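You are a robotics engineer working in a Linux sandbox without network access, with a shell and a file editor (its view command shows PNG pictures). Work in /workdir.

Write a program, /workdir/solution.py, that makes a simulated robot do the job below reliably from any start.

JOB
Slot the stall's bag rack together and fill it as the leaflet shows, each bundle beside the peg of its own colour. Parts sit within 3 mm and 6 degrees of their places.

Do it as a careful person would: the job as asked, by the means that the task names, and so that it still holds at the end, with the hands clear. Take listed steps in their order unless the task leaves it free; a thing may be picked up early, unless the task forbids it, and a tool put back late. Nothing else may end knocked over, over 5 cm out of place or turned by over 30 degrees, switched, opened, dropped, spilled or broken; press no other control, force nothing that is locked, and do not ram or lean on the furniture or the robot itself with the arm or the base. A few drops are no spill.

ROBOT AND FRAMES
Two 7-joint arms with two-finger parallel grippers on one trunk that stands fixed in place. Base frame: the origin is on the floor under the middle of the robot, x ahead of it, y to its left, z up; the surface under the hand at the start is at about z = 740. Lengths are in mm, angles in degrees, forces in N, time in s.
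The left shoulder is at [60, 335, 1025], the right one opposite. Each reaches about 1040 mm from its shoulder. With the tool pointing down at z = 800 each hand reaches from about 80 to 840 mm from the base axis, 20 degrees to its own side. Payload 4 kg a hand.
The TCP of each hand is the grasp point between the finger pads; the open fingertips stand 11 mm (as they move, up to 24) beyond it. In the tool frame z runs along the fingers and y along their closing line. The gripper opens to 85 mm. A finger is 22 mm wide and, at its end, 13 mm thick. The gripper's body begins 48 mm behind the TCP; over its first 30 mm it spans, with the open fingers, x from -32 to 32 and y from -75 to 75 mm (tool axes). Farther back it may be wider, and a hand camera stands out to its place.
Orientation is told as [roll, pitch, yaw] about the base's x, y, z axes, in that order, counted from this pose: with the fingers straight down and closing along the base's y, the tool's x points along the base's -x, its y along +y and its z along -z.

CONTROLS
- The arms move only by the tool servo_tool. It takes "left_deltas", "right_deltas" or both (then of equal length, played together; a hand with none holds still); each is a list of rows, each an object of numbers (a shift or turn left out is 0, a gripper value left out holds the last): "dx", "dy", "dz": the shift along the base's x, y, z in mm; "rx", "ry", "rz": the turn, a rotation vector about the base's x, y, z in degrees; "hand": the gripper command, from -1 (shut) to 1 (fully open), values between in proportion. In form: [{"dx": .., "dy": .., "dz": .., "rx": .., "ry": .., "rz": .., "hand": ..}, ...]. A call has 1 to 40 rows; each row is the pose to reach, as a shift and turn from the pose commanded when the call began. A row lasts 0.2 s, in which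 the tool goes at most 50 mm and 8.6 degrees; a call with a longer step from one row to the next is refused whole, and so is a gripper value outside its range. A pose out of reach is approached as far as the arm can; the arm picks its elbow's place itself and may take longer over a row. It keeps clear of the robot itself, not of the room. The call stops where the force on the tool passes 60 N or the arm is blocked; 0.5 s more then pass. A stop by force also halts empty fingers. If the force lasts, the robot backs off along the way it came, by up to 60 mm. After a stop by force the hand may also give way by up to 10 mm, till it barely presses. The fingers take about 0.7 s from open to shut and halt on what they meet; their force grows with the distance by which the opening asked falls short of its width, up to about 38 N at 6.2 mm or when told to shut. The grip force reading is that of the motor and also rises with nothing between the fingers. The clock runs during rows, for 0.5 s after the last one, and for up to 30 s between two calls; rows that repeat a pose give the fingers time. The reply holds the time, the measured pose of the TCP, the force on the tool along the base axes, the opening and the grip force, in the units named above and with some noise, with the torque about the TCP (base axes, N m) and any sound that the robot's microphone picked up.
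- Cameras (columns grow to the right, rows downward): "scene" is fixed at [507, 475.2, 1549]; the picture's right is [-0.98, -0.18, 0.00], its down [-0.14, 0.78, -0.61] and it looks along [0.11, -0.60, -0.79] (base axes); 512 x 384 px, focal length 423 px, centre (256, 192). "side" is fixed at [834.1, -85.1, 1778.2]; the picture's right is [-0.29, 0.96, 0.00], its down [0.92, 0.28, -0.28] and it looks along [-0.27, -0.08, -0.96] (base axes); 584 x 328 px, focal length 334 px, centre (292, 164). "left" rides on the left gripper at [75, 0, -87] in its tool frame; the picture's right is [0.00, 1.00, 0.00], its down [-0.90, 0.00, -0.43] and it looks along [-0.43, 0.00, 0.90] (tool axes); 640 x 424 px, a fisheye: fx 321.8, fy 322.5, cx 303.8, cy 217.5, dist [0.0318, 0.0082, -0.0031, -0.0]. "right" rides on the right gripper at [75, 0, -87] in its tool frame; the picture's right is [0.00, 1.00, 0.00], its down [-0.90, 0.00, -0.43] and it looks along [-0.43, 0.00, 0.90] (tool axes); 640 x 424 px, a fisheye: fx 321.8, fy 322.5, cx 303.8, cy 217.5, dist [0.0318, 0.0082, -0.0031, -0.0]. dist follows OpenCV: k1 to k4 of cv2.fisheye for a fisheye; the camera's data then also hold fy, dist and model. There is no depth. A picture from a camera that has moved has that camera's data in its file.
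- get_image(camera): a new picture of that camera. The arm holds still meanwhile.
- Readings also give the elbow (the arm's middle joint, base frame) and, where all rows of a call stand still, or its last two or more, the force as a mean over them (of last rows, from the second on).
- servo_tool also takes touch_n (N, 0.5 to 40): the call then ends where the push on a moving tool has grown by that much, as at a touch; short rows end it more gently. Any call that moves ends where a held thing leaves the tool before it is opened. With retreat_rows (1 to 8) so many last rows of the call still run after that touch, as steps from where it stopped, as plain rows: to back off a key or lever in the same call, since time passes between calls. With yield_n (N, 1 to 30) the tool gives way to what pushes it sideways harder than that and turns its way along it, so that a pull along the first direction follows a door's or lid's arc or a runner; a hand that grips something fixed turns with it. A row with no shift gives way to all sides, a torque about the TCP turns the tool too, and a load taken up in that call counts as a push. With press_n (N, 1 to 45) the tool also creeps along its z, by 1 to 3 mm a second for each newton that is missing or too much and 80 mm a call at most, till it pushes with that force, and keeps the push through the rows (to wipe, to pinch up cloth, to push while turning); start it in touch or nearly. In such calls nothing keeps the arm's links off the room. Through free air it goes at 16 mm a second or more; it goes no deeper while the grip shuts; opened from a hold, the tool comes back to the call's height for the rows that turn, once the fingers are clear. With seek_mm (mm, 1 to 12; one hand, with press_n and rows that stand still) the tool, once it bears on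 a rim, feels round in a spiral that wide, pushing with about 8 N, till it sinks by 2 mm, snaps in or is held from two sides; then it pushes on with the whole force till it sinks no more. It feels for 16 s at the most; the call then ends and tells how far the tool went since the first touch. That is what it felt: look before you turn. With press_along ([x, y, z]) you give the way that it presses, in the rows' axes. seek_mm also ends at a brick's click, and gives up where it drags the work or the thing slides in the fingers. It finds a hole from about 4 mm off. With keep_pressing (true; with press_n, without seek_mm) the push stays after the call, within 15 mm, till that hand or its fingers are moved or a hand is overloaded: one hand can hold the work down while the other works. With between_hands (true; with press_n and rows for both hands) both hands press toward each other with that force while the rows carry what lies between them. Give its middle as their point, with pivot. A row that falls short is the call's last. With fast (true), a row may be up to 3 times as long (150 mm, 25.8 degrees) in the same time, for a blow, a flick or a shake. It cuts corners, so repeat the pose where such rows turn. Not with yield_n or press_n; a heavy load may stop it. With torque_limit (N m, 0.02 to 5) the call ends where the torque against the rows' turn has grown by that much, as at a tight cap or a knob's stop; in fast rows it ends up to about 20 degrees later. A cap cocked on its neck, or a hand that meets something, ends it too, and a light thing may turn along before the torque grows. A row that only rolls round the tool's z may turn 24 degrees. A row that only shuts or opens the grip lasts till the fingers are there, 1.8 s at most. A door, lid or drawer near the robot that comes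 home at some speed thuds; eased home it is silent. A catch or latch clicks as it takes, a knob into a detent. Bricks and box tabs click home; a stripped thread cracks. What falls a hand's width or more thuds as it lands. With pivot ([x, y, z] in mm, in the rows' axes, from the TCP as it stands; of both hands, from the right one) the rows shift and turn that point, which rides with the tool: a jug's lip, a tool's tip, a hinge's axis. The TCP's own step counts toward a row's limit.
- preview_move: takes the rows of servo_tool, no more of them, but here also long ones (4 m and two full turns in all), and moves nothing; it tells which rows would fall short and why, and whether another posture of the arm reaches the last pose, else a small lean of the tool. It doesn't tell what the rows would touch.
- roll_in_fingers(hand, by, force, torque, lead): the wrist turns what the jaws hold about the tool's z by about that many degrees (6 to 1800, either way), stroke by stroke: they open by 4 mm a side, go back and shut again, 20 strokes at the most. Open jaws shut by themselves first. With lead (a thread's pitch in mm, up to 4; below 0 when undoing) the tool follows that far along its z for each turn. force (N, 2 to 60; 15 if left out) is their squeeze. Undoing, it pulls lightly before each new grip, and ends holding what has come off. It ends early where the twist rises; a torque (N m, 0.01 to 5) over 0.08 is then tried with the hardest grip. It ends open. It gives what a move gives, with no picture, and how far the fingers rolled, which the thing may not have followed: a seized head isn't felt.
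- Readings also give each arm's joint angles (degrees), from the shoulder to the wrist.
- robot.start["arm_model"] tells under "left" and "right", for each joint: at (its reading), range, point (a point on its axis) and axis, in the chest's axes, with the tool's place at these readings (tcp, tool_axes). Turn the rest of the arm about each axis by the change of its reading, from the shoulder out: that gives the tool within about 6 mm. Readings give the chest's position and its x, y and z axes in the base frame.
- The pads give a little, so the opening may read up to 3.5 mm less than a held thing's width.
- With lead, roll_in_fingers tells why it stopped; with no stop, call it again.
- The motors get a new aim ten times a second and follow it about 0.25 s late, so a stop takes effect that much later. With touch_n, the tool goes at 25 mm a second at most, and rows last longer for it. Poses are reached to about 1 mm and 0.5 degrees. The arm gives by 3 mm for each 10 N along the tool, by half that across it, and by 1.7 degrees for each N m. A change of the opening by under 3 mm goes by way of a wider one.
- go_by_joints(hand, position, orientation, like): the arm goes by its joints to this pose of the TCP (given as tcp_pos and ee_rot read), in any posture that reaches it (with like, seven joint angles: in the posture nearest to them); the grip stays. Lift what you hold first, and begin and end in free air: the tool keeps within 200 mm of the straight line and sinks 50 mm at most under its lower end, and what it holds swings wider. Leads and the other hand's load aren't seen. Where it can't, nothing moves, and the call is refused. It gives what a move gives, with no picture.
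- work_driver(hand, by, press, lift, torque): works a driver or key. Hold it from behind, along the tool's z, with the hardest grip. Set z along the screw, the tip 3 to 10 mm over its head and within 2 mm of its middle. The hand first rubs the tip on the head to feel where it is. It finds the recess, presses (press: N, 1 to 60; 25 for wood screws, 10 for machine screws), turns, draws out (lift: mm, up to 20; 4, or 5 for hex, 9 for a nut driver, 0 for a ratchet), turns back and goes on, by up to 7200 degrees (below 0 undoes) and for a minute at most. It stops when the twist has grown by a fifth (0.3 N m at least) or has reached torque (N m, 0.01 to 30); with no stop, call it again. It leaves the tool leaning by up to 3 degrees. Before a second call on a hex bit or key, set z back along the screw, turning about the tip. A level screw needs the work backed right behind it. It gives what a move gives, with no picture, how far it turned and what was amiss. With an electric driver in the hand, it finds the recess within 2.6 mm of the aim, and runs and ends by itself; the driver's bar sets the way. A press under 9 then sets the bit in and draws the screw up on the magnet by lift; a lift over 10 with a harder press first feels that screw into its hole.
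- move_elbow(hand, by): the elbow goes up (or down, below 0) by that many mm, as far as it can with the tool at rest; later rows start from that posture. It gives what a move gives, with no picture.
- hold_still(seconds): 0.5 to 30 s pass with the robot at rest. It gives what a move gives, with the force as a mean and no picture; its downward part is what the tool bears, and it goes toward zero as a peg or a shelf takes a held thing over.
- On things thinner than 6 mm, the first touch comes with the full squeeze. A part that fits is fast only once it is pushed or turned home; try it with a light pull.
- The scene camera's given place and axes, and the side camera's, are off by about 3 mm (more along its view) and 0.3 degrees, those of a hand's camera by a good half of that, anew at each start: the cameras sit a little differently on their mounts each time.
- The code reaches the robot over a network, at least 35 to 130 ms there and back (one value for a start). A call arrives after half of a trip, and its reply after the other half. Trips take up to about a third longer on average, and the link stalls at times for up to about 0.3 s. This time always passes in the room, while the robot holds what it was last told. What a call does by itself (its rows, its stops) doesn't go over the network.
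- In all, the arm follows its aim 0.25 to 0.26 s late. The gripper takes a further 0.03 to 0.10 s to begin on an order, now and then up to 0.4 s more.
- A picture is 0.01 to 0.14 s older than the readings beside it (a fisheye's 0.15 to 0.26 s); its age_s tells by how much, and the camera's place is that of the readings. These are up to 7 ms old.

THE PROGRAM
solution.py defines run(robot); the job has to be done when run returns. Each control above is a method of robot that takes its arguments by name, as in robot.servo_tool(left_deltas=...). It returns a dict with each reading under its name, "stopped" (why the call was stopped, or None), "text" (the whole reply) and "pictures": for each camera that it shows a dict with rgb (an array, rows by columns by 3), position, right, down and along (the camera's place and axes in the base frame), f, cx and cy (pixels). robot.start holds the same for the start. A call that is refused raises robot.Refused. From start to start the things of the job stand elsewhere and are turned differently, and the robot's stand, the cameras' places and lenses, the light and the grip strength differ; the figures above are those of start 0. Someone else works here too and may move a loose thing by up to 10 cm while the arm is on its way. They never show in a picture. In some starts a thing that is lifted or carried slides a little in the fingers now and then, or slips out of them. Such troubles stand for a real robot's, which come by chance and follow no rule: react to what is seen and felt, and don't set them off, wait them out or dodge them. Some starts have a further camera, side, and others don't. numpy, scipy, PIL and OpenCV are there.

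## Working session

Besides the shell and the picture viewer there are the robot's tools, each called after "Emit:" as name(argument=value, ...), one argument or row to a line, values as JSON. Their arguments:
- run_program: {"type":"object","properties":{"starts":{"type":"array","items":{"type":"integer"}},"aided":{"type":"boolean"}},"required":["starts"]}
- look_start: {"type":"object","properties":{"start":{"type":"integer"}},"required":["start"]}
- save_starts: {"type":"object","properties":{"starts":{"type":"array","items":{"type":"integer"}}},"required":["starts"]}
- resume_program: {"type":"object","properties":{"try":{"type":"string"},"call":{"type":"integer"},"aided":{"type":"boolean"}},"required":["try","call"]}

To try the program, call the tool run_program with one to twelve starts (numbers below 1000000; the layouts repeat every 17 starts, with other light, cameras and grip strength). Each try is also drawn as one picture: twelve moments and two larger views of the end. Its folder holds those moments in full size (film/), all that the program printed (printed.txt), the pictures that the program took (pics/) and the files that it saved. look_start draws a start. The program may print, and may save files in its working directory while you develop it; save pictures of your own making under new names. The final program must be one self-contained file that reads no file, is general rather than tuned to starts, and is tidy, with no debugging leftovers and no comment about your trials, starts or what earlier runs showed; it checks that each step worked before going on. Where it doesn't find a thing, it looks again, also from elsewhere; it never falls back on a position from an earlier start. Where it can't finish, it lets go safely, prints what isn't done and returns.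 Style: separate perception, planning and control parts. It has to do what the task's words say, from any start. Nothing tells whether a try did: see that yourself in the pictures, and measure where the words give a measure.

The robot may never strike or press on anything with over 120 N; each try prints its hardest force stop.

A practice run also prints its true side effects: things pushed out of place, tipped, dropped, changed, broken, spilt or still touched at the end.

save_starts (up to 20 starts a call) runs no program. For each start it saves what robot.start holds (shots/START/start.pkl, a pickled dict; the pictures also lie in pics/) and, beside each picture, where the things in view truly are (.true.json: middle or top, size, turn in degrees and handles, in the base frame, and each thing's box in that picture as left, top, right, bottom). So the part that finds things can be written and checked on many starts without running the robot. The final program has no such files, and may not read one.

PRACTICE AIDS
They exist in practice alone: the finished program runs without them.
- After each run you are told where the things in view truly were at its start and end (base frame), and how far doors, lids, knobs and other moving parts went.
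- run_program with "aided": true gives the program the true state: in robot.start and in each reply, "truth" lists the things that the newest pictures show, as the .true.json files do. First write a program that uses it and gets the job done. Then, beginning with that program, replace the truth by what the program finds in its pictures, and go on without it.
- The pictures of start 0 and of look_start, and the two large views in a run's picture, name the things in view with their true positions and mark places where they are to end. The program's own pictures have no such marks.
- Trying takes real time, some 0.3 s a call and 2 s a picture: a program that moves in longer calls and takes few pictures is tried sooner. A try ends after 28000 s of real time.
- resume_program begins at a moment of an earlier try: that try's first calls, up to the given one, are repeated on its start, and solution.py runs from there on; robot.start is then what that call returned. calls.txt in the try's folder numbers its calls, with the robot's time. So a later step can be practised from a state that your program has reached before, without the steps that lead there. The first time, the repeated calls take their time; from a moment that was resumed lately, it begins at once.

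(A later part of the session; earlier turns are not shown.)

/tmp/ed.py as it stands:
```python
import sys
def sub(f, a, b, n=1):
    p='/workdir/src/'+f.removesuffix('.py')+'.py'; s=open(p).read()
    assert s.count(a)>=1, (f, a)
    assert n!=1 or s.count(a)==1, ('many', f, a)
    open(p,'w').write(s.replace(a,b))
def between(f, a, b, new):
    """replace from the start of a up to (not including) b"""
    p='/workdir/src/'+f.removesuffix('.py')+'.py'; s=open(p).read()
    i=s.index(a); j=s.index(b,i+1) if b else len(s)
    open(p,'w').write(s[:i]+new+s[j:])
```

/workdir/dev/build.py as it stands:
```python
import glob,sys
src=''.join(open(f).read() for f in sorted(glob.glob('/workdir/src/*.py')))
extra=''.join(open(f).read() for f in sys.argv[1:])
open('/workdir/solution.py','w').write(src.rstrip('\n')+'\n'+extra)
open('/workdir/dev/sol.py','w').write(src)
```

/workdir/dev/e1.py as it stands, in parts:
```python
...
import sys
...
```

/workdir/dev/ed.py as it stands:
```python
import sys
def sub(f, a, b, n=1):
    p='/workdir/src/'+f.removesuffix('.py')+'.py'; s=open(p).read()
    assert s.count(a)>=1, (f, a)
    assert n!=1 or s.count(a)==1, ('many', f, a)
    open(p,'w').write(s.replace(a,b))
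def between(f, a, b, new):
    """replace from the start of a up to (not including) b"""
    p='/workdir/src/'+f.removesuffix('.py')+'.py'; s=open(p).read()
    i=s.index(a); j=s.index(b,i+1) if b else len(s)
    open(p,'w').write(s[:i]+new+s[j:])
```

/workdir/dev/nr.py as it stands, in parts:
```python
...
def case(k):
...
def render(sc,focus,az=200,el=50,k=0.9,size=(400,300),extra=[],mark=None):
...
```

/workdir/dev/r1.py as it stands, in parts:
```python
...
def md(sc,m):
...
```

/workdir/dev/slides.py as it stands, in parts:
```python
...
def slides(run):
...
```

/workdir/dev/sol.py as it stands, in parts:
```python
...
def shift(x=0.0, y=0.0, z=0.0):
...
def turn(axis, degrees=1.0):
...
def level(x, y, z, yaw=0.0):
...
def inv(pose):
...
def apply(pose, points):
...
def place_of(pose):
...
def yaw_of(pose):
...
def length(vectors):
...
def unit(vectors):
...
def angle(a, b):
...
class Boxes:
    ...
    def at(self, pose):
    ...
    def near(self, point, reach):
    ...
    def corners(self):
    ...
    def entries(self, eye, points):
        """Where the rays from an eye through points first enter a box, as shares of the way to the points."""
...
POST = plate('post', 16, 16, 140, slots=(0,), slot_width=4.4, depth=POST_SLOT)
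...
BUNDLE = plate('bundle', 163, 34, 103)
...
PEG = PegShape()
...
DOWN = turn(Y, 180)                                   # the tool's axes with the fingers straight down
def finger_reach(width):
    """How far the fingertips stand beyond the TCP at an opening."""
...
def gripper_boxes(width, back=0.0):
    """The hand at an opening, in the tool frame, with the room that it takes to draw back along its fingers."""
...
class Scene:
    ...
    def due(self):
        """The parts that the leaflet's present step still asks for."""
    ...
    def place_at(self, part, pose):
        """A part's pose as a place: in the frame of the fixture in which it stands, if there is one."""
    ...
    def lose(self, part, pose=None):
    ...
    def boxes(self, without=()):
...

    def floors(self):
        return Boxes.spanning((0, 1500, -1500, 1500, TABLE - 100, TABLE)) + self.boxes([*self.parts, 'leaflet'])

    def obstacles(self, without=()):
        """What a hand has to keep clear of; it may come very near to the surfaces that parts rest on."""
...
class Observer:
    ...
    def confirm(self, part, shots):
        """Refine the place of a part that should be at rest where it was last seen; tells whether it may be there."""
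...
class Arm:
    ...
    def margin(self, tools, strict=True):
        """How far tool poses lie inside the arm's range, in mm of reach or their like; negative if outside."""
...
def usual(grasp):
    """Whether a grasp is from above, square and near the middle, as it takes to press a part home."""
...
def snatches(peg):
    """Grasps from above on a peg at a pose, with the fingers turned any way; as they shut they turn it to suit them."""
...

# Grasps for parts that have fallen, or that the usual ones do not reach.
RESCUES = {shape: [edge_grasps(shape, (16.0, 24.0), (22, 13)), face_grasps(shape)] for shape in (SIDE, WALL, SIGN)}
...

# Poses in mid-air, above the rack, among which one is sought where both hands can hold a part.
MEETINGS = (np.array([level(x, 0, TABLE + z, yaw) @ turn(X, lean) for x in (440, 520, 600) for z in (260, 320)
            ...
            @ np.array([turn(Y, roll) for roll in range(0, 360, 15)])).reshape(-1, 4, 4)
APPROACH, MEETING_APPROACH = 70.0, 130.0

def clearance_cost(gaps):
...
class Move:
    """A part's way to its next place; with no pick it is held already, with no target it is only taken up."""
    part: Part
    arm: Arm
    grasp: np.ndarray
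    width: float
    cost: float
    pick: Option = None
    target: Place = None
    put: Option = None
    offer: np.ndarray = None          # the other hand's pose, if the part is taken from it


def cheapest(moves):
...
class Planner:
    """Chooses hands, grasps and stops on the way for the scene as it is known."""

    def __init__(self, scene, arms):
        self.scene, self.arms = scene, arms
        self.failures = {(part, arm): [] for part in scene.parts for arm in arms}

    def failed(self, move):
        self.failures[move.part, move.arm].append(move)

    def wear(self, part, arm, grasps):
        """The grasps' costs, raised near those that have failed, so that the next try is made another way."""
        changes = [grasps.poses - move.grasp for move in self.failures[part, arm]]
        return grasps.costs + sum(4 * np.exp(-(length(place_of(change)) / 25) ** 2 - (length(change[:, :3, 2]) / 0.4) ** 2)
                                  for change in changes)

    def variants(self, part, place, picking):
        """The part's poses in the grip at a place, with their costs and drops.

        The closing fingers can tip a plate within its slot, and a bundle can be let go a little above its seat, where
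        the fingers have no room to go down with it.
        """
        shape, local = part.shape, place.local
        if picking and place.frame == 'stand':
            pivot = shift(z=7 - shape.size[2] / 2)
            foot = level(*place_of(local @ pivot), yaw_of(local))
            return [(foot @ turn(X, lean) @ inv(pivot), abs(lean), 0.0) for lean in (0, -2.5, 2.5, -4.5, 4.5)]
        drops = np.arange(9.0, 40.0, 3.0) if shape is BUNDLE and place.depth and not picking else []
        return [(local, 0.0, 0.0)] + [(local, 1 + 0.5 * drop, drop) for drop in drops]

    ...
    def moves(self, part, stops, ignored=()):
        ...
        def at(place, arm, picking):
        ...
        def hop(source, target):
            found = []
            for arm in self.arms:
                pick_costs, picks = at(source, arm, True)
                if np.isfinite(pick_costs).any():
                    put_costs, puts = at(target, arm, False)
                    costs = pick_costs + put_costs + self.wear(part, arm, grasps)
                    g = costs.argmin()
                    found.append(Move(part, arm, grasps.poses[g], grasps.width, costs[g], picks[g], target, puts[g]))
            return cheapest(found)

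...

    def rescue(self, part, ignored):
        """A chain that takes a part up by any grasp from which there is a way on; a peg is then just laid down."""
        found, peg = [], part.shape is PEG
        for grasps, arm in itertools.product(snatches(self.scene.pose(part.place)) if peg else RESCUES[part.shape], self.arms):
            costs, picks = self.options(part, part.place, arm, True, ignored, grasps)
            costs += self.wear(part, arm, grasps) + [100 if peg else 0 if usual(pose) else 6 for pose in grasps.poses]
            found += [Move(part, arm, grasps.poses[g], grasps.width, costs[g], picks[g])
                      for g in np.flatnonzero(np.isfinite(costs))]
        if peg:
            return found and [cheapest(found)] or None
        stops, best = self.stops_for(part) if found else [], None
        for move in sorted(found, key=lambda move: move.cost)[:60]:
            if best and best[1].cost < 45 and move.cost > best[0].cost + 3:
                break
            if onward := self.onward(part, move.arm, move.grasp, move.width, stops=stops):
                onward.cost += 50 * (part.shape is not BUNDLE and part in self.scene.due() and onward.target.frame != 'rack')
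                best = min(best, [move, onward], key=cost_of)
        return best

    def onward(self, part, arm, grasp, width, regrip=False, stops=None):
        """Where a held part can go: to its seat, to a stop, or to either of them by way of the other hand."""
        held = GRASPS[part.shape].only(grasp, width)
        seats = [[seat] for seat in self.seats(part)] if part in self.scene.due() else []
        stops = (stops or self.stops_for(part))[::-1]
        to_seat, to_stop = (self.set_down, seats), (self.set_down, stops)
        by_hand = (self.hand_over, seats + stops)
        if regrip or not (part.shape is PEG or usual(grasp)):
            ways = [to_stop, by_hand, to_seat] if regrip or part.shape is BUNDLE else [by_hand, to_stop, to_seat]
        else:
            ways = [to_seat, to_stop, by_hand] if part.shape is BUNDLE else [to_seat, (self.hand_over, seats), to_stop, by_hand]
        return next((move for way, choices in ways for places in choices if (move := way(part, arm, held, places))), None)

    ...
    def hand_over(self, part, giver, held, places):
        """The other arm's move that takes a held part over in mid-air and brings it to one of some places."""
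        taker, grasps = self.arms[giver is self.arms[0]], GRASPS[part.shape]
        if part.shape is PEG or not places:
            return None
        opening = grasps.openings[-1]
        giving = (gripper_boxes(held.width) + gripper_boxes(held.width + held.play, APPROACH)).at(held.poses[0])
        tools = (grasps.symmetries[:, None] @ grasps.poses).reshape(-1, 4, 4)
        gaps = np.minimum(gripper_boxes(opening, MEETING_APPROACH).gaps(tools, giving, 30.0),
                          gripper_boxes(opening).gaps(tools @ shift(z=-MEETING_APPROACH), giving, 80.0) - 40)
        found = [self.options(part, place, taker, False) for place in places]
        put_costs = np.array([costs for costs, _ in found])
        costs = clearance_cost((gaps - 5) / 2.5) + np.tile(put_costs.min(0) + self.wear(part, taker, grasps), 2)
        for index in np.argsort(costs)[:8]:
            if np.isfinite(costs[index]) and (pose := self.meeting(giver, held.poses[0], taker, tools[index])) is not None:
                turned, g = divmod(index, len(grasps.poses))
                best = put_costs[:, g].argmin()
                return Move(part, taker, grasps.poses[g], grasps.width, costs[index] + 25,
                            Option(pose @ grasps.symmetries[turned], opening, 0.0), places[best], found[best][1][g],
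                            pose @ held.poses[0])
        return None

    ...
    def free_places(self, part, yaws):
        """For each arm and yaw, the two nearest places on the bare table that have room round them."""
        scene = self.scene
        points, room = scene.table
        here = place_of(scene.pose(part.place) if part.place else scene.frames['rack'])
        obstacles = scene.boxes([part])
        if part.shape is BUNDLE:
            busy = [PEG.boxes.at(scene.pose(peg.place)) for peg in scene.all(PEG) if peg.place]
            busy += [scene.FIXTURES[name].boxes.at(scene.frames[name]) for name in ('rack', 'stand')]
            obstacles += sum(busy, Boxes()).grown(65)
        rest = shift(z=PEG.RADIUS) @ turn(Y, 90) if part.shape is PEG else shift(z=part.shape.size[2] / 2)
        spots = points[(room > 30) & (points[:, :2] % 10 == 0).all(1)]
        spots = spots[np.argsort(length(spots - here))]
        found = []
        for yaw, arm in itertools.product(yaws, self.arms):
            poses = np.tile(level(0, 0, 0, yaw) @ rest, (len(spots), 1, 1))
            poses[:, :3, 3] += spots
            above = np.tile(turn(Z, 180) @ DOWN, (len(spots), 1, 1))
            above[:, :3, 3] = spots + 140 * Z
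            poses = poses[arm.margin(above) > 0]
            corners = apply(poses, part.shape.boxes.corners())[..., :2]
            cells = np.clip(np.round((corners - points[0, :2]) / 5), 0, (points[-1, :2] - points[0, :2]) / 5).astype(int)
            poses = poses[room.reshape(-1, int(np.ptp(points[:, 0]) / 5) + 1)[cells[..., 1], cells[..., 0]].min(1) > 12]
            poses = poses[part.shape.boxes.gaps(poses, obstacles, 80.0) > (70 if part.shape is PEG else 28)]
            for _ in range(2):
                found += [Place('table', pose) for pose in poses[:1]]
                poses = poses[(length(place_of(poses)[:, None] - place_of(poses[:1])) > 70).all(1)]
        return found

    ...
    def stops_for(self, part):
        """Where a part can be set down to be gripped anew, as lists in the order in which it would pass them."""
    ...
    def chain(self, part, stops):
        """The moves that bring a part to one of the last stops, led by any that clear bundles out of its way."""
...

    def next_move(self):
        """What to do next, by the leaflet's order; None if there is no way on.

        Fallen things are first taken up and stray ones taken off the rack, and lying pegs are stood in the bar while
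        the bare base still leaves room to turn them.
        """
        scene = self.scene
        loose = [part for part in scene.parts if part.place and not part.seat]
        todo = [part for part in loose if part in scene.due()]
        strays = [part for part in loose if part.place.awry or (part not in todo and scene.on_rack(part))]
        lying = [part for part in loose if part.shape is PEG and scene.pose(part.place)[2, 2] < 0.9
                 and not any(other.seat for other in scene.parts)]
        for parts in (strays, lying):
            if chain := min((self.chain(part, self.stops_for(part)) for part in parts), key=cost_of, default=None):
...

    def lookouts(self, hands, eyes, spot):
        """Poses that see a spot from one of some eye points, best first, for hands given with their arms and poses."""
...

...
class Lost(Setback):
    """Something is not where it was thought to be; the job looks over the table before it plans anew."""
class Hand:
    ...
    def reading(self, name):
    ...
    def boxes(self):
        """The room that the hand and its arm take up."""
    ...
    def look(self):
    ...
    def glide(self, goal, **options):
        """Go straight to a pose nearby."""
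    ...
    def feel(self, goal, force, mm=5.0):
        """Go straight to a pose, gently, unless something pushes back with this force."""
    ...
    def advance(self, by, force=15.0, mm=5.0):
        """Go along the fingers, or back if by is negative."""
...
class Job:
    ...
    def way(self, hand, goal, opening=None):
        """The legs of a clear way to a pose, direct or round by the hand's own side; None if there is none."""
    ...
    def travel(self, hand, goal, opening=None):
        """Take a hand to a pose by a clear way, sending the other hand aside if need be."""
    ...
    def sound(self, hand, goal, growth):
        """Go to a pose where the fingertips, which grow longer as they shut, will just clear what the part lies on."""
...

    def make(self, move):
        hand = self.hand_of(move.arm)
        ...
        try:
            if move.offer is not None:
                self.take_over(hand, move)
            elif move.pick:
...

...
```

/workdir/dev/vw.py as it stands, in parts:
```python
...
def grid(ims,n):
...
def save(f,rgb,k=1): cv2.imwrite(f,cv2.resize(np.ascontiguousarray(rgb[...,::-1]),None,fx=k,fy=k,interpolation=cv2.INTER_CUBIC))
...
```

```bash
cd /workdir/dev; cat > /tmp/p2.py <<'E'
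from ed import *
sub('55_plan', """    offer: np.ndarray = None          # the other hand's pose, if the part is taken from it
""", """    offer: np.ndarray = None          # the other hand's pose, if the part is taken from it
    slide: np.ndarray = None          # the fingers' way, if the part is not gripped but pushed along
""")
between('55_plan', '    def wear(', '    def variants', '''    def tries(self, part):
        return sum(len(self.failures[part, arm]) for arm in self.arms)

    def wear(self, part, arm, poses):
        """A cost for grasps near those that have failed, so that the next try is made another way."""
        changes = [poses - move.grasp for move in self.failures[part, arm]]
        return sum(4 * np.exp(-(length(place_of(change)) / 25) ** 2 - (length(change[:, :3, 2]) / 0.4) ** 2)
                   for change in changes)

''')
sub('55_plan', "costs = pick_costs + put_costs + self.wear(part, arm, grasps)", "costs = pick_costs + put_costs + grasps.costs + self.wear(part, arm, grasps.poses)")
sub('55_plan', """            costs += self.wear(part, arm, grasps) + [100 if peg else 0 if usual(pose) else 6 for pose in grasps.poses]
""", """            costs += grasps.costs + self.wear(part, arm, grasps.poses)
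            costs += [100 if peg else 0 if usual(pose) else 6 for pose in grasps.poses]
""")
sub('55_plan', """        costs = clearance_cost((gaps - 5) / 2.5) + np.tile(put_costs.min(0) + self.wear(part, taker, grasps), 2)
""", """        costs = clearance_cost((gaps - 5) / 2.5)
        costs += np.tile(put_costs.min(0) + grasps.costs + self.wear(part, taker, grasps.poses), 2)
""")
sub('55_plan', "itertools.product(snatches(self.scene.pose(part.place)) if peg else RESCUES[part.shape], self.arms)", "itertools.product(self.rescues(part), self.arms)")
sub('55_plan', "    def rescue(self, part, ignored):\n", """    def rescues(self, part):
        return snatches(self.scene.pose(part.place)) if part.shape is PEG else RESCUES[part.shape]

    def rescue(self, part, ignored):
""")
sub('55_plan', "            return found and [cheapest(found)] or None\n", "            return [cheapest(found)] if found else None\n")
sub('55_plan', "    def onward(self", '''    def slides(self, part):
        """The free ways along which a part could be slid, each with the more cost the less it opens the part up."""
        scene, pose = self.scene, self.scene.pose(part.place)
        body, others = part.shape.boxes.at(pose), scene.obstacles([part]).near(place_of(pose), 450)
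        tools = [(gripper_boxes(grasps.openings[0]), (pose @ grasps.poses)[(pose @ grasps.poses)[:, 2, 2] < -0.5])
                 for grasps in self.rescues(part)]
        stride = sum(len(poses) for _, poses in tools) // 150 + 1
        lengthwise = yaw_of(pose @ turn(Y, 90 * (part.shape in (PEG, POST))))
        runs = np.arange(0.0, 50 + 0.8 * part.shape.size.max(), 5.0)
        found = []
        for heading in range(0, 360, 15):
            moves = np.array([shift(*apply(turn(Z, lengthwise + heading), run * X)) for run in runs])
            gaps = body.gaps(moves, others, 2.0)
            free = (gaps > min(gaps[0], 0) - 3) & (scene.room_at(apply(moves, place_of(pose))) > 25)
            for move in moves[np.minimum.accumulate(free) & (runs > 15)][::-3]:
                count = sum(np.sum(hand.gaps(move @ poses[::stride], others, 3.0) > 2) for hand, poses in tools if len(poses))
                found.append((40 / (count + 1) + length(place_of(move)) / 25 + 3 * (heading % 180 > 0), place_of(move)))
        return sorted(found, key=lambda entry: entry[0])

    def shove(self, part):
        """A chain of one move, in which the shut fingers push a fallen part out of a corner."""
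        scene, pose = self.scene, self.scene.pose(part.place)
        if not (part.place.awry or part.shape is PEG and (part.place.frame == 'table' or pose[2, 2] < 0.9)):
            return None
        body, others = part.shape.boxes.at(pose), scene.obstacles([part]).near(place_of(pose), 450)
        hand, found = gripper_boxes(0, APPROACH), []
        for cost, slide in self.slides(part)[:40]:
            if found and cost > cheapest(found).cost:
                break
            behind = place_of(pose) - 300 * unit(slide)
            touch = behind + (place_of(pose) - behind) * body.entries(behind, place_of(pose)[None])[0]
            starts = level(*touch, np.degrees(np.arctan2(slide[1], slide[0]))) @ PUSHERS
            starts = starts[(hand.gaps(starts, body, 3.0) > 1) & (hand.gaps(starts, others, 3.0) > 1)]
            run = slide + 14 * unit(slide)
            paths = np.array([shift(*share * run) for share in np.linspace(0, 1, int(length(run) / 12) + 2)])[:, None] @ starts
            gaps = hand.gaps(paths.reshape(-1, 4, 4), others, 10.0).reshape(paths.shape[:2]).min(0)
            for arm in self.arms if len(starts) else ():
                costs = (cost + clearance_cost(gaps) / 2 + angle(starts[:, :3, 2], -Z) / 15 + (starts[:, 2, 3] - touch[2]) / 4
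                         + 2 * self.wear(part, arm, inv(pose) @ starts) + np.where(arm.margin(paths).min(0) > 1, 0, np.inf))
                if np.isfinite(costs.min()):
                    found.append(Move(part, arm, inv(pose) @ starts[costs.argmin()], 0.0, costs.min(), slide=run))
        return [cheapest(found)] if found else None

    def onward(self''')
sub('55_plan', "# Poses in mid-air, above", '''# Poses of the shut fingers just behind a point, which they are to push along x.
PUSHERS = np.array([shift(-20, y, z) @ turn(lean) @ turn(Z, yaw) @ DOWN @ shift(z=-finger_reach(0))
                    for y in (0, -6, 6, -12, 12) for z in (-8, -4, -1, 2) for yaw in range(0, 360, 90)
                    for lean in (0 * X, -15 * X, 15 * X, -30 * X, 30 * X, -15 * Y, -30 * Y, 12 * Y)])

# Poses in mid-air, above''')
between('55_plan', "    def next_move(self)", "    def lookouts", '''    def to_stop(self, part):
        return self.chain(part, self.stops_for(part))

    def next_move(self):
        """What to do next, by the leaflet's order; None if there is no way on.

        Fallen things are first taken up and stray ones taken off the rack, and lying pegs are stood in the bar while
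        the bare base still leaves room to turn them.
        """
        scene = self.scene
        loose = [part for part in scene.parts if part.place and not part.seat and self.tries(part) < self.MOST_TRIES]
        todo = [part for part in loose if part in scene.due()]
        on_rack = [part for part in loose if scene.on_rack(part)]
        strays = [part for part in loose if part.place.awry or (part in on_rack and part not in todo)]
        lying = [part for part in loose if part.shape is PEG and scene.pose(part.place)[2, 2] < 0.9
                 and self.tries(part) < 3 and not any(other.seat for other in scene.parts)]
        ready = [part for part in todo if part not in strays]
        for plan, parts in [(self.to_stop, strays), (self.to_stop, lying),
                            (self.to_seat, [part for part in ready if part in on_rack]), (self.shove, on_rack),
                            *((self.to_seat, [part]) for part in ready if part.shape is BUNDLE),
                            (self.to_seat, ready), (self.shove, todo), (self.shove, strays)]:
            if chain := min(map(plan, parts), key=cost_of, default=None):
                return chain[0]
        return None

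''')
sub('55_plan', '''    """Chooses hands, grasps and stops on the way for the scene as it is known."""
''', '''    """Chooses hands, grasps and stops on the way for the scene as it is known."""
    MOST_TRIES = 12
''')
sub('55_plan', """            corners = apply(poses, part.shape.boxes.corners())[..., :2]
            cells = np.clip(np.round((corners - points[0, :2]) / 5), 0, (points[-1, :2] - points[0, :2]) / 5).astype(int)
            poses = poses[room.reshape(-1, int(np.ptp(points[:, 0]) / 5) + 1)[cells[..., 1], cells[..., 0]].min(1) > 12]
""", """            poses = poses[scene.room_at(apply(poses, part.shape.boxes.corners())).min(1) > 12]
""")
sub('40_scene', "    def floors(self):", '''    def room_at(self, spots):
        """How far spots lie from the table's edge and from anything unknown."""
        points, room = self.table
        cells = np.clip(np.round((spots - points[0])[..., :2] / 5), 0, (points[-1] - points[0])[:2] / 5).astype(int)
        return room.reshape(-1, int(np.ptp(points[:, 0]) / 5) + 1)[cells[..., 1], cells[..., 0]]

    def floors(self):''')
sub('70_job', "    def make(self, move):", '''    def shove(self, hand, move):
        """Push a fallen part along with the shut fingers."""
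        scene, part = self.scene, move.part
        planned = scene.pose(part.place)
        self.travel(hand, planned @ move.grasp @ shift(z=-APPROACH), 0.0)
        self.observer.confirm(part, [hand.look()])
        start = shift(*place_of(scene.pose(part.place) - planned)) @ planned @ move.grasp
        hand.glide(start @ shift(z=3 - APPROACH))
        scene.lose(part)
        if self.sound(hand, start, 1.0):
            hand.feel(shift(*move.slide) @ hand.pose, 8.0)
            part.last = shift(*place_of(hand.pose - start) - 14 * unit(move.slide)) @ part.last
            print('   shoved', place_of(hand.pose - start).round(), move.slide.round())  # DBG
            hand.feel(shift(*-8 * unit(move.slide)) @ hand.pose, 8.0)
        hand.advance(-APPROACH)
        raise Lost(f'the {part} had to be pushed along')

    def make(self, move):''')
sub('70_job', """            if move.offer is not None:
""", """            if move.slide is not None:
                self.shove(hand, move)
            elif move.offer is not None:
""")
E
python3 /tmp/p2.py; python3 build.py; cat > nr4.py <<'E'
from nr import *
from r1 import md
ims=[]
for k in eval(sys.argv[1]):
    sc,arms,p=case(k); pl=Planner(sc,arms); t0=time.time(); p.place=sc.place_at(p,sc.pose(p.place))
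    sl=pl.slides(p); t1=time.time(); ch=pl.shove(p); P=sc.pose(p.place)
    print(k,len(sl),[(round(c),s.round().astype(int).tolist()[:2]) for c,s in sl[:4]],ch and (md(sc,ch[0]),ch[0].slide.round(),(P@ch[0].grasp)[:3,2].round(1)),'%.1f %.1f'%(t1-t0,time.time()-t1))
    if ch:
        m=ch[0]; D=shift(*m.slide-14*unit(m.slide))
        ims.append(render(sc,place_of(P),az=140 if k>8 else 200,k=1.4 if p.shape is PEG else .8,el=55,mark=p,extra=[(gripper_boxes(0).at(P@m.grasp).near(place_of(P@m.grasp),60),(90,90,255)),(p.shape.boxes.at(D@P),(255,120,255))]))
        p.place=sc.place_at(p,D@P); print('     then',[md(sc,m) for m in pl.to_stop(p) or []][:1])
if ims: save('../v/a.png',grid(ims,3))
E
OMP_NUM_THREADS=1 python3 nr4.py "[1,5,6,9,10,11,0,3,7]"
```

```text
Traceback (most recent call last):
  File "/workdir/dev/nr4.py", line 6, in <module>
    sl=pl.slides(p); t1=time.time(); ch=pl.shove(p); P=sc.pose(p.place)
  File "/workdir/dev/sol.py", line 1870, in slides
    for move in moves[np.minimum.accumulate(free) & (runs > 15)][::-3]:
                ~~~~~^^^^^^^^^^^^^^^^^^^^^^^^^^^^^^^^^^^^^^^^^^^
IndexError: boolean index did not match indexed array along axis 1; size of axis is 4 but size of corresponding boolean axis is 44
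```

```bash
cd /workdir/dev; python3 - <<'E'
from ed import *
sub('55_plan',"scene.room_at(apply(moves, place_of(pose)))","scene.room_at(place_of(moves @ pose))")
E
python3 build.py; OMP_NUM_THREADS=1 python3 nr4.py "[1,5,6,9,10,11,0,3,7]"
```

```text
1 13 [(7, [-100, 0]), (7, [-115, 0]), (8, [-130, 0]), (8, [-85, 0])] ('wall right w0 c12 pad[-122   -9   -8] z[-0.2  0.8 -0.6] y[-1.  -0.2  0.1]', array([-114.,   -0.,    0.]), array([ 0.2,  0. , -1. ])) 0.3 1.9
     then ['wall right w6 c57 pad[68  0 29] z[ 0.4 -0.  -0.9] y[-0. -1.  0.] lean 58 o16']
5 17 [(41, [-20, 0]), (44, [-17, 10]), (44, [-19, 5]), (44, [-19, -5])] None 0.8 2.6
6 32 [(3, [-16, -42]), (3, [-21, -56]), (3, [-11, -28]), (3, [-27, -70])] None 0.6 2.7
9 88 [(6, [12, 69]), (6, [54, -9]), (6, [60, 5]), (6, [45, 4])] None 0.6 3.2
10 119 [(5, [3, 40]), (6, [24, -8]), (6, [25, 5]), (6, [23, 11])] ('post right w0 c12 pad[-8 12 88] z[ 1.  -0.   0.2] y[-0.2  0.   1. ]', array([ 4., 54.,  0.]), array([-0. , -0.2, -1. ])) 1.1 4.2
     then ['post left w16 c13 pad[ -7  -1 -66] z[1.  0.2 0. ] y[-0.2  1.  -0. ] lean 12 o36']
11 51 [(14, [0, 90]), (14, [0, 105]), (16, [0, 60]), (16, [0, 75])] ('sign right w0 c18 pad[120   2   1] z[ 0.  -0.9 -0.4] y[1. 0. 0.]', array([  0., 104.,   0.]), array([-0., -0., -1.])) 0.7 2.6
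     then []
0 46 [(2, [5, -19]), (3, [9, -34]), (3, [12, -48]), (3, [-5, 19])] ('side left w0 c8 pad[-134   -9    6] z[ 0.  1. -0.] y[0. 0. 1.]', array([  8., -33.,   0.]), array([ 0., -0., -1.])) 0.6 6.3
     then ['side right w68 c18 pad[76  0  0] z[-0.  1.  0.] y[ 0.  0. -1.] lean 2 o84']
3 22 [(9, [30, -3]), (10, [45, -5]), (10, [-59, -9]), (10, [60, -7])] ('purple peg right w0 c15 pad[ -2  -6 -44] z[1. 0. 0.] y[ 0.  0. -1.]', array([44., -5.,  0.]), array([ 0.,  0., -1.])) 0.7 1.6
     then ['purple peg right w8 c110 pad[-3 -1 -7] z[1. 0. 0.] y[ 0.  -0.1 -1. ] lean 0 o44']
7 64 [(13, [31, -51]), (14, [39, -64]), (16, [21, -72]), (19, [54, -52])] None 1.4 3.5
```

```bash
cd /workdir/dev; python3 - <<'E'
from ed import *
between('55_plan',"            for move in moves[np.minimum.accumulate(free)","    def shove(",'''            ways = []
            for move in moves[np.minimum.accumulate(free) & (runs > 15)][::-3]:
                count = sum(np.sum(hand.gaps(move @ poses[::stride], others, 3.0) > 2) for hand, poses in tools if len(poses))
                ways.append((40 / (count + 1) + length(place_of(move)) / 25 + 3 * (heading % 180 > 0), place_of(move)))
            found += sorted(ways, key=lambda way: way[0])[:2]
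        return sorted(found, key=lambda way: way[0])

''')
sub('55_plan',"in self.slides(part)[:40]:","in self.slides(part):")
E
python3 build.py; OMP_NUM_THREADS=1 python3 nr4.py "[1,6,9,10,11,7]"
```

```text
1 4 [(7, [-100, 0]), (7, [-115, 0]), (41, [25, 0]), (42, [40, 0])] ('wall right w0 c12 pad[-122   -9   -8] z[-0.2  0.8 -0.6] y[-1.  -0.2  0.1]', array([-114.,   -0.,    0.]), array([ 0.2,  0. , -1. ])) 0.2 0.8
     then ['wall right w6 c57 pad[68  0 29] z[ 0.4 -0.  -0.9] y[-0. -1.  0.] lean 58 o16']
6 19 [(3, [-16, -42]), (3, [-21, -56]), (6, [18, -41]), (6, [7, -44])] None 0.6 2.1
9 22 [(6, [12, 69]), (6, [54, -9]), (6, [60, 5]), (6, [45, 4])] ('post right w0 c24 pad[-25  -7  46] z[-0.  1.  0.] y[-0.3 -0.   1. ]', array([-5., 59.,  0.]), array([-0., -0., -1.])) 0.6 2.0
     then ['post left w16 c18 pad[  0  -6 -68] z[-0.   0.9  0.4] y[1. 0. 0.] lean 22 o26']
10 37 [(5, [3, 40]), (6, [24, -8]), (6, [25, 5]), (6, [23, 11])] ('post right w0 c12 pad[-8 12 88] z[ 1.  -0.   0.2] y[-0.2  0.   1. ]', array([ 4., 54.,  0.]), array([-0. , -0.2, -1. ])) 0.9 3.3
     then ['post left w16 c13 pad[ -7  -1 -66] z[1.  0.2 0. ] y[-0.2  1.  -0. ] lean 12 o36']
11 24 [(14, [0, 90]), (14, [0, 105]), (19, [14, 53]), (19, [18, 68])] ('sign right w0 c18 pad[120   2   1] z[ 0.  -0.9 -0.4] y[1. 0. 0.]', array([  0., 104.,   0.]), array([-0., -0., -1.])) 0.5 1.2
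     then []
7 38 [(13, [31, -51]), (14, [39, -64]), (16, [21, -72]), (19, [54, -52])] None 1.5 4.6
```

```bash
cd /workdir/dev; python3 - <<'E'
from ed import *
sub('55_plan',"""            starts = starts[(hand.gaps(starts, body, 3.0) > 1) & (hand.gaps(starts, others, 3.0) > 1)]
            run = slide + 14 * unit(slide)
""","""            run = slide + RUN_UP * unit(slide)
            starts = starts[tips.gaps(shift(*run - slide) @ starts, body, 0.0) < -2]
            starts = starts[hand.gaps(starts, body + others, 3.0) > 1]
""")
sub('55_plan',"hand, found = gripper_boxes(0, APPROACH), []","hand, tips, found = gripper_boxes(0, APPROACH), gripper_boxes(0).near(20 * Z, 5), []")
between('55_plan',"PUSHERS = ","# Poses in mid-air",'''PUSHERS = np.array([shift(x, y, z) @ turn(lean) @ turn(Z, yaw) @ DOWN @ shift(z=-finger_reach(0))
                    for x in (-20, -14, -4) for y in (0, -7, 7, -14, 14) for z in (-8, -4, -1, 2, 5)
                    for lean in (0 * X, -15 * X, 15 * X, -30 * X, 30 * X, -20 * Y, 15 * Y) for yaw in range(0, 360, 90)])
RUN_UP = 14.0

''')
sub('70_job',"- 14 * unit(move.slide)","- RUN_UP * unit(move.slide)")
E
python3 build.py; OMP_NUM_THREADS=1 python3 nr4.py "[1,6,9,10,11,7]"
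```

```text
1 4 [(7, [-100, 0]), (7, [-115, 0]), (41, [25, 0]), (42, [40, 0])] ('wall right w0 c12 pad[-121  -10  -10] z[-0.3  0.8 -0.6] y[-1.  -0.2  0.2]', array([-114.,   -0.,    0.]), array([ 0.3,  0. , -1. ])) 0.2 0.8
     then ['wall right w6 c57 pad[68  0 29] z[ 0.4 -0.  -0.9] y[-0. -1.  0.] lean 58 o16']
6 19 [(3, [-16, -42]), (3, [-21, -56]), (6, [18, -41]), (6, [7, -44])] None 0.9 6.7
9 22 [(6, [12, 69]), (6, [54, -9]), (6, [60, 5]), (6, [45, 4])] ('post right w0 c55 pad[-25  -3  40] z[-0.  1.  0.] y[1.  0.  0.3]', array([-4., 44.,  0.]), array([-0.,  0., -1.])) 0.7 4.6
     then []
10 37 [(5, [3, 40]), (6, [24, -8]), (6, [25, 5]), (6, [23, 11])] ('post right w0 c11 pad[-6 14 84] z[ 1. -0. -0.] y[-0. -1. -0.]', array([ 4., 54.,  0.]), array([ 0.,  0., -1.])) 0.7 6.7
     then ['post left w16 c13 pad[ -7  -1 -66] z[1.  0.2 0. ] y[-0.2  1.  -0. ] lean 12 o36']
11 24 [(14, [0, 90]), (14, [0, 105]), (19, [14, 53]), (19, [18, 68])] ('sign right w0 c18 pad[120   2   1] z[ 0.  -0.9 -0.4] y[1. 0. 0.]', array([  0., 104.,   0.]), array([-0., -0., -1.])) 0.5 1.6
     then []
7 38 [(13, [31, -51]), (14, [39, -64]), (16, [21, -72]), (19, [54, -52])] None 1.2 10.1
```

View /workdir/v/a.png

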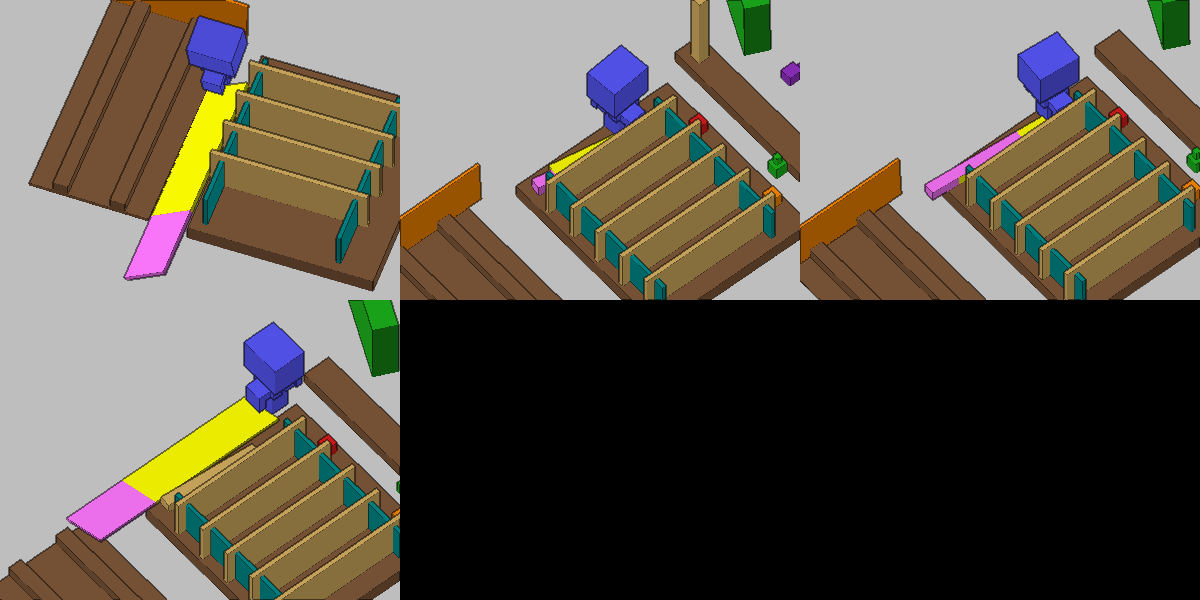

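```bash
cd /workdir/dev; python3 - <<'E'
from ed import *
between('55_plan',"        body, others = part.shape.boxes.at(pose), scene.obstacles([part]).near(place_of(pose), 450)\n        hand, tips","    def onward(",'''        body, others = part.shape.boxes.at(pose), scene.obstacles([part]).near(place_of(pose), 450)
        hand, tips, found = gripper_boxes(0, APPROACH), gripper_boxes(0).near(20 * Z, 5), []
        for (cost, slide), aside in itertools.product(self.slides(part), (0, -0.75, 0.75)):
            if found and cost > cheapest(found).cost:
                break
            aim = apply(pose, aside * part.shape.size / 2 * (part.shape.size == part.shape.size.max()))
            behind, run = aim - 300 * unit(slide), slide + RUN_UP * unit(slide)
            if aside and (part.shape is PEG or length(np.cross(unit(aim - place_of(pose)), unit(slide))) < 0.9):
                continue
            touch = behind + (aim - behind) * body.entries(behind, aim[None])[0]
            starts = level(*touch, np.degrees(np.arctan2(slide[1], slide[0]))) @ PUSHERS
            starts = starts[tips.gaps(shift(*run - slide) @ starts, body, 0.0) < -4 + 2 * (part.shape.size.min() < 10)]
            for boxes in (tips, hand):
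                starts = starts[boxes.gaps(starts, body + others, 2.0) > 1]
            starts = starts[::len(starts) // 120 + 1]
            paths = np.array([shift(*share * run) for share in np.linspace(0, 1, int(length(run) / 12) + 2)])[:, None] @ starts
            gaps = hand.gaps(paths.reshape(-1, 4, 4), others, 10.0).reshape(paths.shape[:2]).min(0)
            for arm in self.arms if len(starts) else ():
                costs = (cost + 8 * abs(aside) + clearance_cost(gaps) / 2 + angle(starts[:, :3, 2], -Z) / 15
                         + (starts[:, 2, 3] - touch[2]) / 4 + 2 * self.wear(part, arm, inv(pose) @ starts))
                costs[arm.margin(paths).min(0) < 1] = np.inf
                if np.isfinite(costs.min()):
                    found.append(Move(part, arm, inv(pose) @ starts[costs.argmin()], 0.0, costs.min(), slide=run))
        return [cheapest(found)] if found else None

''')
E
python3 build.py; OMP_NUM_THREADS=1 python3 nr4.py "[1,6,9,10,11,7,0]"
```

```text
1 4 [(7, [-100, 0]), (7, [-115, 0]), (41, [25, 0]), (42, [40, 0])] ('wall right w0 c12 pad[-121  -10  -10] z[-0.3  0.8 -0.6] y[-1.  -0.2  0.2]', array([-114.,   -0.,    0.]), array([ 0.3,  0. , -1. ])) 0.3 0.9
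     then ['wall right w6 c57 pad[68  0 29] z[ 0.4 -0.  -0.9] y[-0. -1.  0.] lean 58 o16']
6 19 [(3, [-16, -42]), (3, [-21, -56]), (6, [18, -41]), (6, [7, -44])] None 0.6 1.6
9 22 [(6, [12, 69]), (6, [54, -9]), (6, [60, 5]), (6, [45, 4])] None 0.6 2.4
10 37 [(5, [3, 40]), (6, [24, -8]), (6, [25, 5]), (6, [23, 11])] ('post right w0 c11 pad[-6 14 84] z[ 1. -0. -0.] y[-0. -1. -0.]', array([ 4., 54.,  0.]), array([ 0.,  0., -1.])) 1.0 3.0
     then ['post left w16 c13 pad[ -7  -1 -66] z[1.  0.2 0. ] y[-0.2  1.  -0. ] lean 12 o36']
11 24 [(14, [0, 90]), (14, [0, 105]), (19, [14, 53]), (19, [18, 68])] ('sign right w0 c18 pad[120   7 -12] z[ 0.  -0.9 -0.4] y[1. 0. 0.]', array([  0., 104.,   0.]), array([-0., -0., -1.])) 0.7 1.1
     then []
7 38 [(13, [31, -51]), (14, [39, -64]), (16, [21, -72]), (19, [54, -52])] None 1.6 5.5
0 22 [(2, [5, -19]), (3, [9, -34]), (3, [-5, 19]), (4, [-9, 34])] ('side left w0 c8 pad[-134   -9    7] z[ 0.  1. -0.] y[0. 0. 1.]', array([  8., -33.,   0.]), array([ 0., -0., -1.])) 0.5 2.9
     then ['side right w68 c18 pad[76  0  0] z[-0.  1.  0.] y[ 0.  0. -1.] lean 2 o84']
```

```bash
cd /workdir/dev; python3 - <<'E'
from ed import *
between('55_plan',"    def shove(self, part)","    def onward(",'''    def shove(self, part):
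        """A chain of one move, in which the shut fingers slide a fallen part out of a corner."""
        scene, pose = self.scene, self.scene.pose(part.place)
        if not (part.place.awry or part.shape is PEG and (part.place.frame == 'table' or pose[2, 2] < 0.9)):
            return None
        others, hand, found = scene.obstacles([part]).near(place_of(pose), 450), gripper_boxes(0, APPROACH), []
        for (cost, slide), drag in itertools.product(self.slides(part), (False, True)):
            if found and cost + 14 * drag > cheapest(found).cost:
                continue
            starts, run = nudges(part.shape, pose, unit(slide), others, drag), slide + RUN_UP * unit(slide) * (not drag)
            paths = np.array([shift(*share * run) for share in np.linspace(0, 1, int(length(run) / 12) + 2)])[:, None] @ starts
            gaps = hand.gaps(paths.reshape(-1, 4, 4), others, 10.0).reshape(paths.shape[:2]).min(0)
            aside = length(np.cross(apply(starts, [finger_reach(0) * Z])[:, 0] - place_of(pose), unit(slide)))
            for arm in self.arms if len(starts) else ():
                costs = (cost + 14 * drag + aside / 8 + clearance_cost(gaps) / 2 + angle(starts[:, :3, 2], -Z) / 15
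                         + 2 * self.wear(part, arm, inv(pose) @ starts))
                costs[arm.margin(paths).min(0) < 1] = np.inf
                if np.isfinite(costs.min()):
                    found.append(Move(part, arm, inv(pose) @ starts[costs.argmin()], 0.0, costs.min(), slide=run, drag=drag))
        return [cheapest(found)] if found else None

''')
sub('55_plan',"""    slide: np.ndarray = None          # the fingers' way, if the part is not gripped but pushed along
""","""    slide: np.ndarray = None          # the fingers' way, if the part is not gripped but slid along
    drag: bool = False                # they then press on its top, and do not push from behind
""")
between('55_plan',"# Poses of the shut fingers just behind","# Poses in mid-air","")
sub('55_plan',"# Grasps for parts that have fallen",'''def nudges(shape, pose, way, others, drag):
    """Clear poses of the shut fingers just behind a part that is to go some way, or just above it to drag it."""
    body, hand = shape.boxes.at(pose), gripper_boxes(0, APPROACH)
    tips, toward = gripper_boxes(0).near(20 * Z, 5), -Z if drag else way
    leans = np.array([turn(lean) @ turn(Z, yaw) @ DOWN @ shift(z=-finger_reach(0)) for yaw in range(0, 360, 90)
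                      for lean in (0 * X, -15 * X, 15 * X, -30 * X, 30 * X, -20 * Y, 15 * Y)])
    offsets = ((0, 6), (0, -6, 6), (2, 5)) if drag else ((-20, -14, -4), (0, -7, 7, -14, 14), (-8, -4, -1, 2, 5))
    spots = []
    for aim in apply(pose, np.outer((0, -0.38, 0.38), shape.size * (shape.size == shape.size.max()))):
        if shape is not PEG and length(np.cross(aim - place_of(pose), toward)) > 45 or not spots:
            touch = aim - 300 * toward * (1 - body.entries(aim - 300 * toward, aim[None])[0])
            spots += [level(*touch, np.degrees(np.arctan2(way[1], way[0]))) @ shift(*by) for by in itertools.product(*offsets)]
    starts = (np.array(spots)[:, None] @ leans).reshape(-1, 4, 4)
    starts = starts[tips.gaps(shift(*(7 if drag else RUN_UP) * toward) @ starts, body, 0.0) < -min(shape.size.min() / 2, 3.5)]
    for boxes in (tips, hand):
        starts = starts[boxes.gaps(starts, body + others, 2.0) > 1]
    return starts[::len(starts) // 120 + 1]


# Grasps for parts that have fallen''')
sub('55_plan',"APPROACH, MEETING_APPROACH = 70.0, 130.0","APPROACH, MEETING_APPROACH, RUN_UP = 70.0, 130.0, 14.0")
between('70_job',"    def shove(self, hand","    def make(",'''    def shove(self, hand, move):
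        """Slide a fallen part along with the shut fingers."""
        scene, part = self.scene, move.part
        planned = scene.pose(part.place)
        self.travel(hand, planned @ move.grasp @ shift(z=-APPROACH), 0.0)
        self.observer.confirm(part, [hand.look()])
        start = shift(*place_of(scene.pose(part.place) - planned)) @ planned @ move.grasp
        hand.glide(start @ shift(z=3 - APPROACH))
        scene.lose(part)
        if self.sound(hand, start, 1.0) or move.drag:
            if move.drag:
                hand.glide(shift(z=-6) @ hand.pose)
                print('   pressing', hand.reading('wrist_force'))  # DBG
            hand.feel(shift(*move.slide) @ hand.pose, 8.0)
            part.last = shift(*place_of(hand.pose - start)[:2]) @ part.last
            print('   shoved', place_of(hand.pose - start).round(), move.slide.round(), move.drag, hand.reading('wrist_force'))  # DBG
            hand.feel(shift(*-8 * unit(move.slide) * (not move.drag) + 8 * Z * move.drag) @ hand.pose, 8.0)
        hand.advance(-APPROACH)
        raise Lost(f'the {part} had to be slid along')

''')
E
sed -i 's/ch\[0\].slide.round(),/ch[0].slide.round(),ch[0].drag,/; s/-14\*unit(m.slide)/-14*unit(m.slide)*(not m.drag)/' nr4.py; python3 build.py; OMP_NUM_THREADS=1 python3 nr4.py "[1,5,6,9,10,11,7,0]" | sed 's/array//g'
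```

```text
1 4 [(7, [-100, 0]), (7, [-115, 0]), (41, [25, 0]), (42, [40, 0])] ('wall left w0 c7 pad[-124  -10    7] z[-0.   0.8 -0.6] y[-1. -0.  0.]', ([-114.,   -0.,    0.]), False, ([ 0., -0., -1.])) 0.2 0.6
     then ['wall right w6 c57 pad[68  0 29] z[ 0.4 -0.  -0.9] y[-0. -1.  0.] lean 58 o16']
5 13 [(41, [-20, 0]), (44, [-17, 10]), (44, [-19, 5]), (44, [-19, -5])] None 0.4 1.3
6 19 [(3, [-16, -42]), (3, [-21, -56]), (6, [18, -41]), (6, [7, -44])] ('purple peg right w0 c20 pad[-23   3   6] z[ 1.  -0.3  0. ] y[0.3 1.  0. ]', ([-16., -42.,   0.]), True, ([-0.2,  0.1, -1. ])) 0.5 1.5
     then ['purple peg right w8 c106 pad[-3  0  0] z[ 1. -0.  0.] y[-0.  -0.9  0.4] lean 0 o32']
9 22 [(6, [12, 69]), (6, [54, -9]), (6, [60, 5]), (6, [45, 4])] ('post right w0 c21 pad[  1 -20 -53] z[-0.  1.  0.] y[ 0. -0.  1.]', ([12., 69.,  0.]), True, ([-0.,  0., -1.])) 0.5 2.9
     then ['post left w16 c13 pad[  1  -7 -58] z[-0.2  1.   0. ] y[-1.  -0.2  0. ] lean 10 o36']
10 37 [(5, [3, 40]), (6, [24, -8]), (6, [25, 5]), (6, [23, 11])] ('post right w0 c7 pad[-12  14  84] z[ 1. -0. -0.] y[ 0. -0.  1.]', ([ 4., 54.,  0.]), False, ([-0.,  0., -1.])) 0.7 2.4
     then ['post left w16 c13 pad[ -7  -1 -66] z[1.  0.2 0. ] y[-0.2  1.  -0. ] lean 12 o36']
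11 24 [(14, [0, 90]), (14, [0, 105]), (19, [14, 53]), (19, [18, 68])] ('sign right w0 c14 pad[120   6   2] z[ 0.  -0.9 -0.4] y[1. 0. 0.]', ([  0., 104.,   0.]), False, ([-0., -0., -1.])) 0.4 0.6
     then []
7 38 [(13, [31, -51]), (14, [39, -64]), (16, [21, -72]), (19, [54, -52])] None 0.9 4.1
0 22 [(2, [5, -19]), (3, [9, -34]), (3, [-5, 19]), (4, [-9, 34])] ('side left w0 c3 pad[-134   -9    0] z[ 0.  1. -0.] y[ 1. -0.  0.]', ([  8., -33.,   0.]), False, ([-0., -0., -1.])) 0.3 0.5
     then ['side right w68 c18 pad[76  0  0] z[-0.  1.  0.] y[ 0.  0. -1.] lean 2 o84']
```

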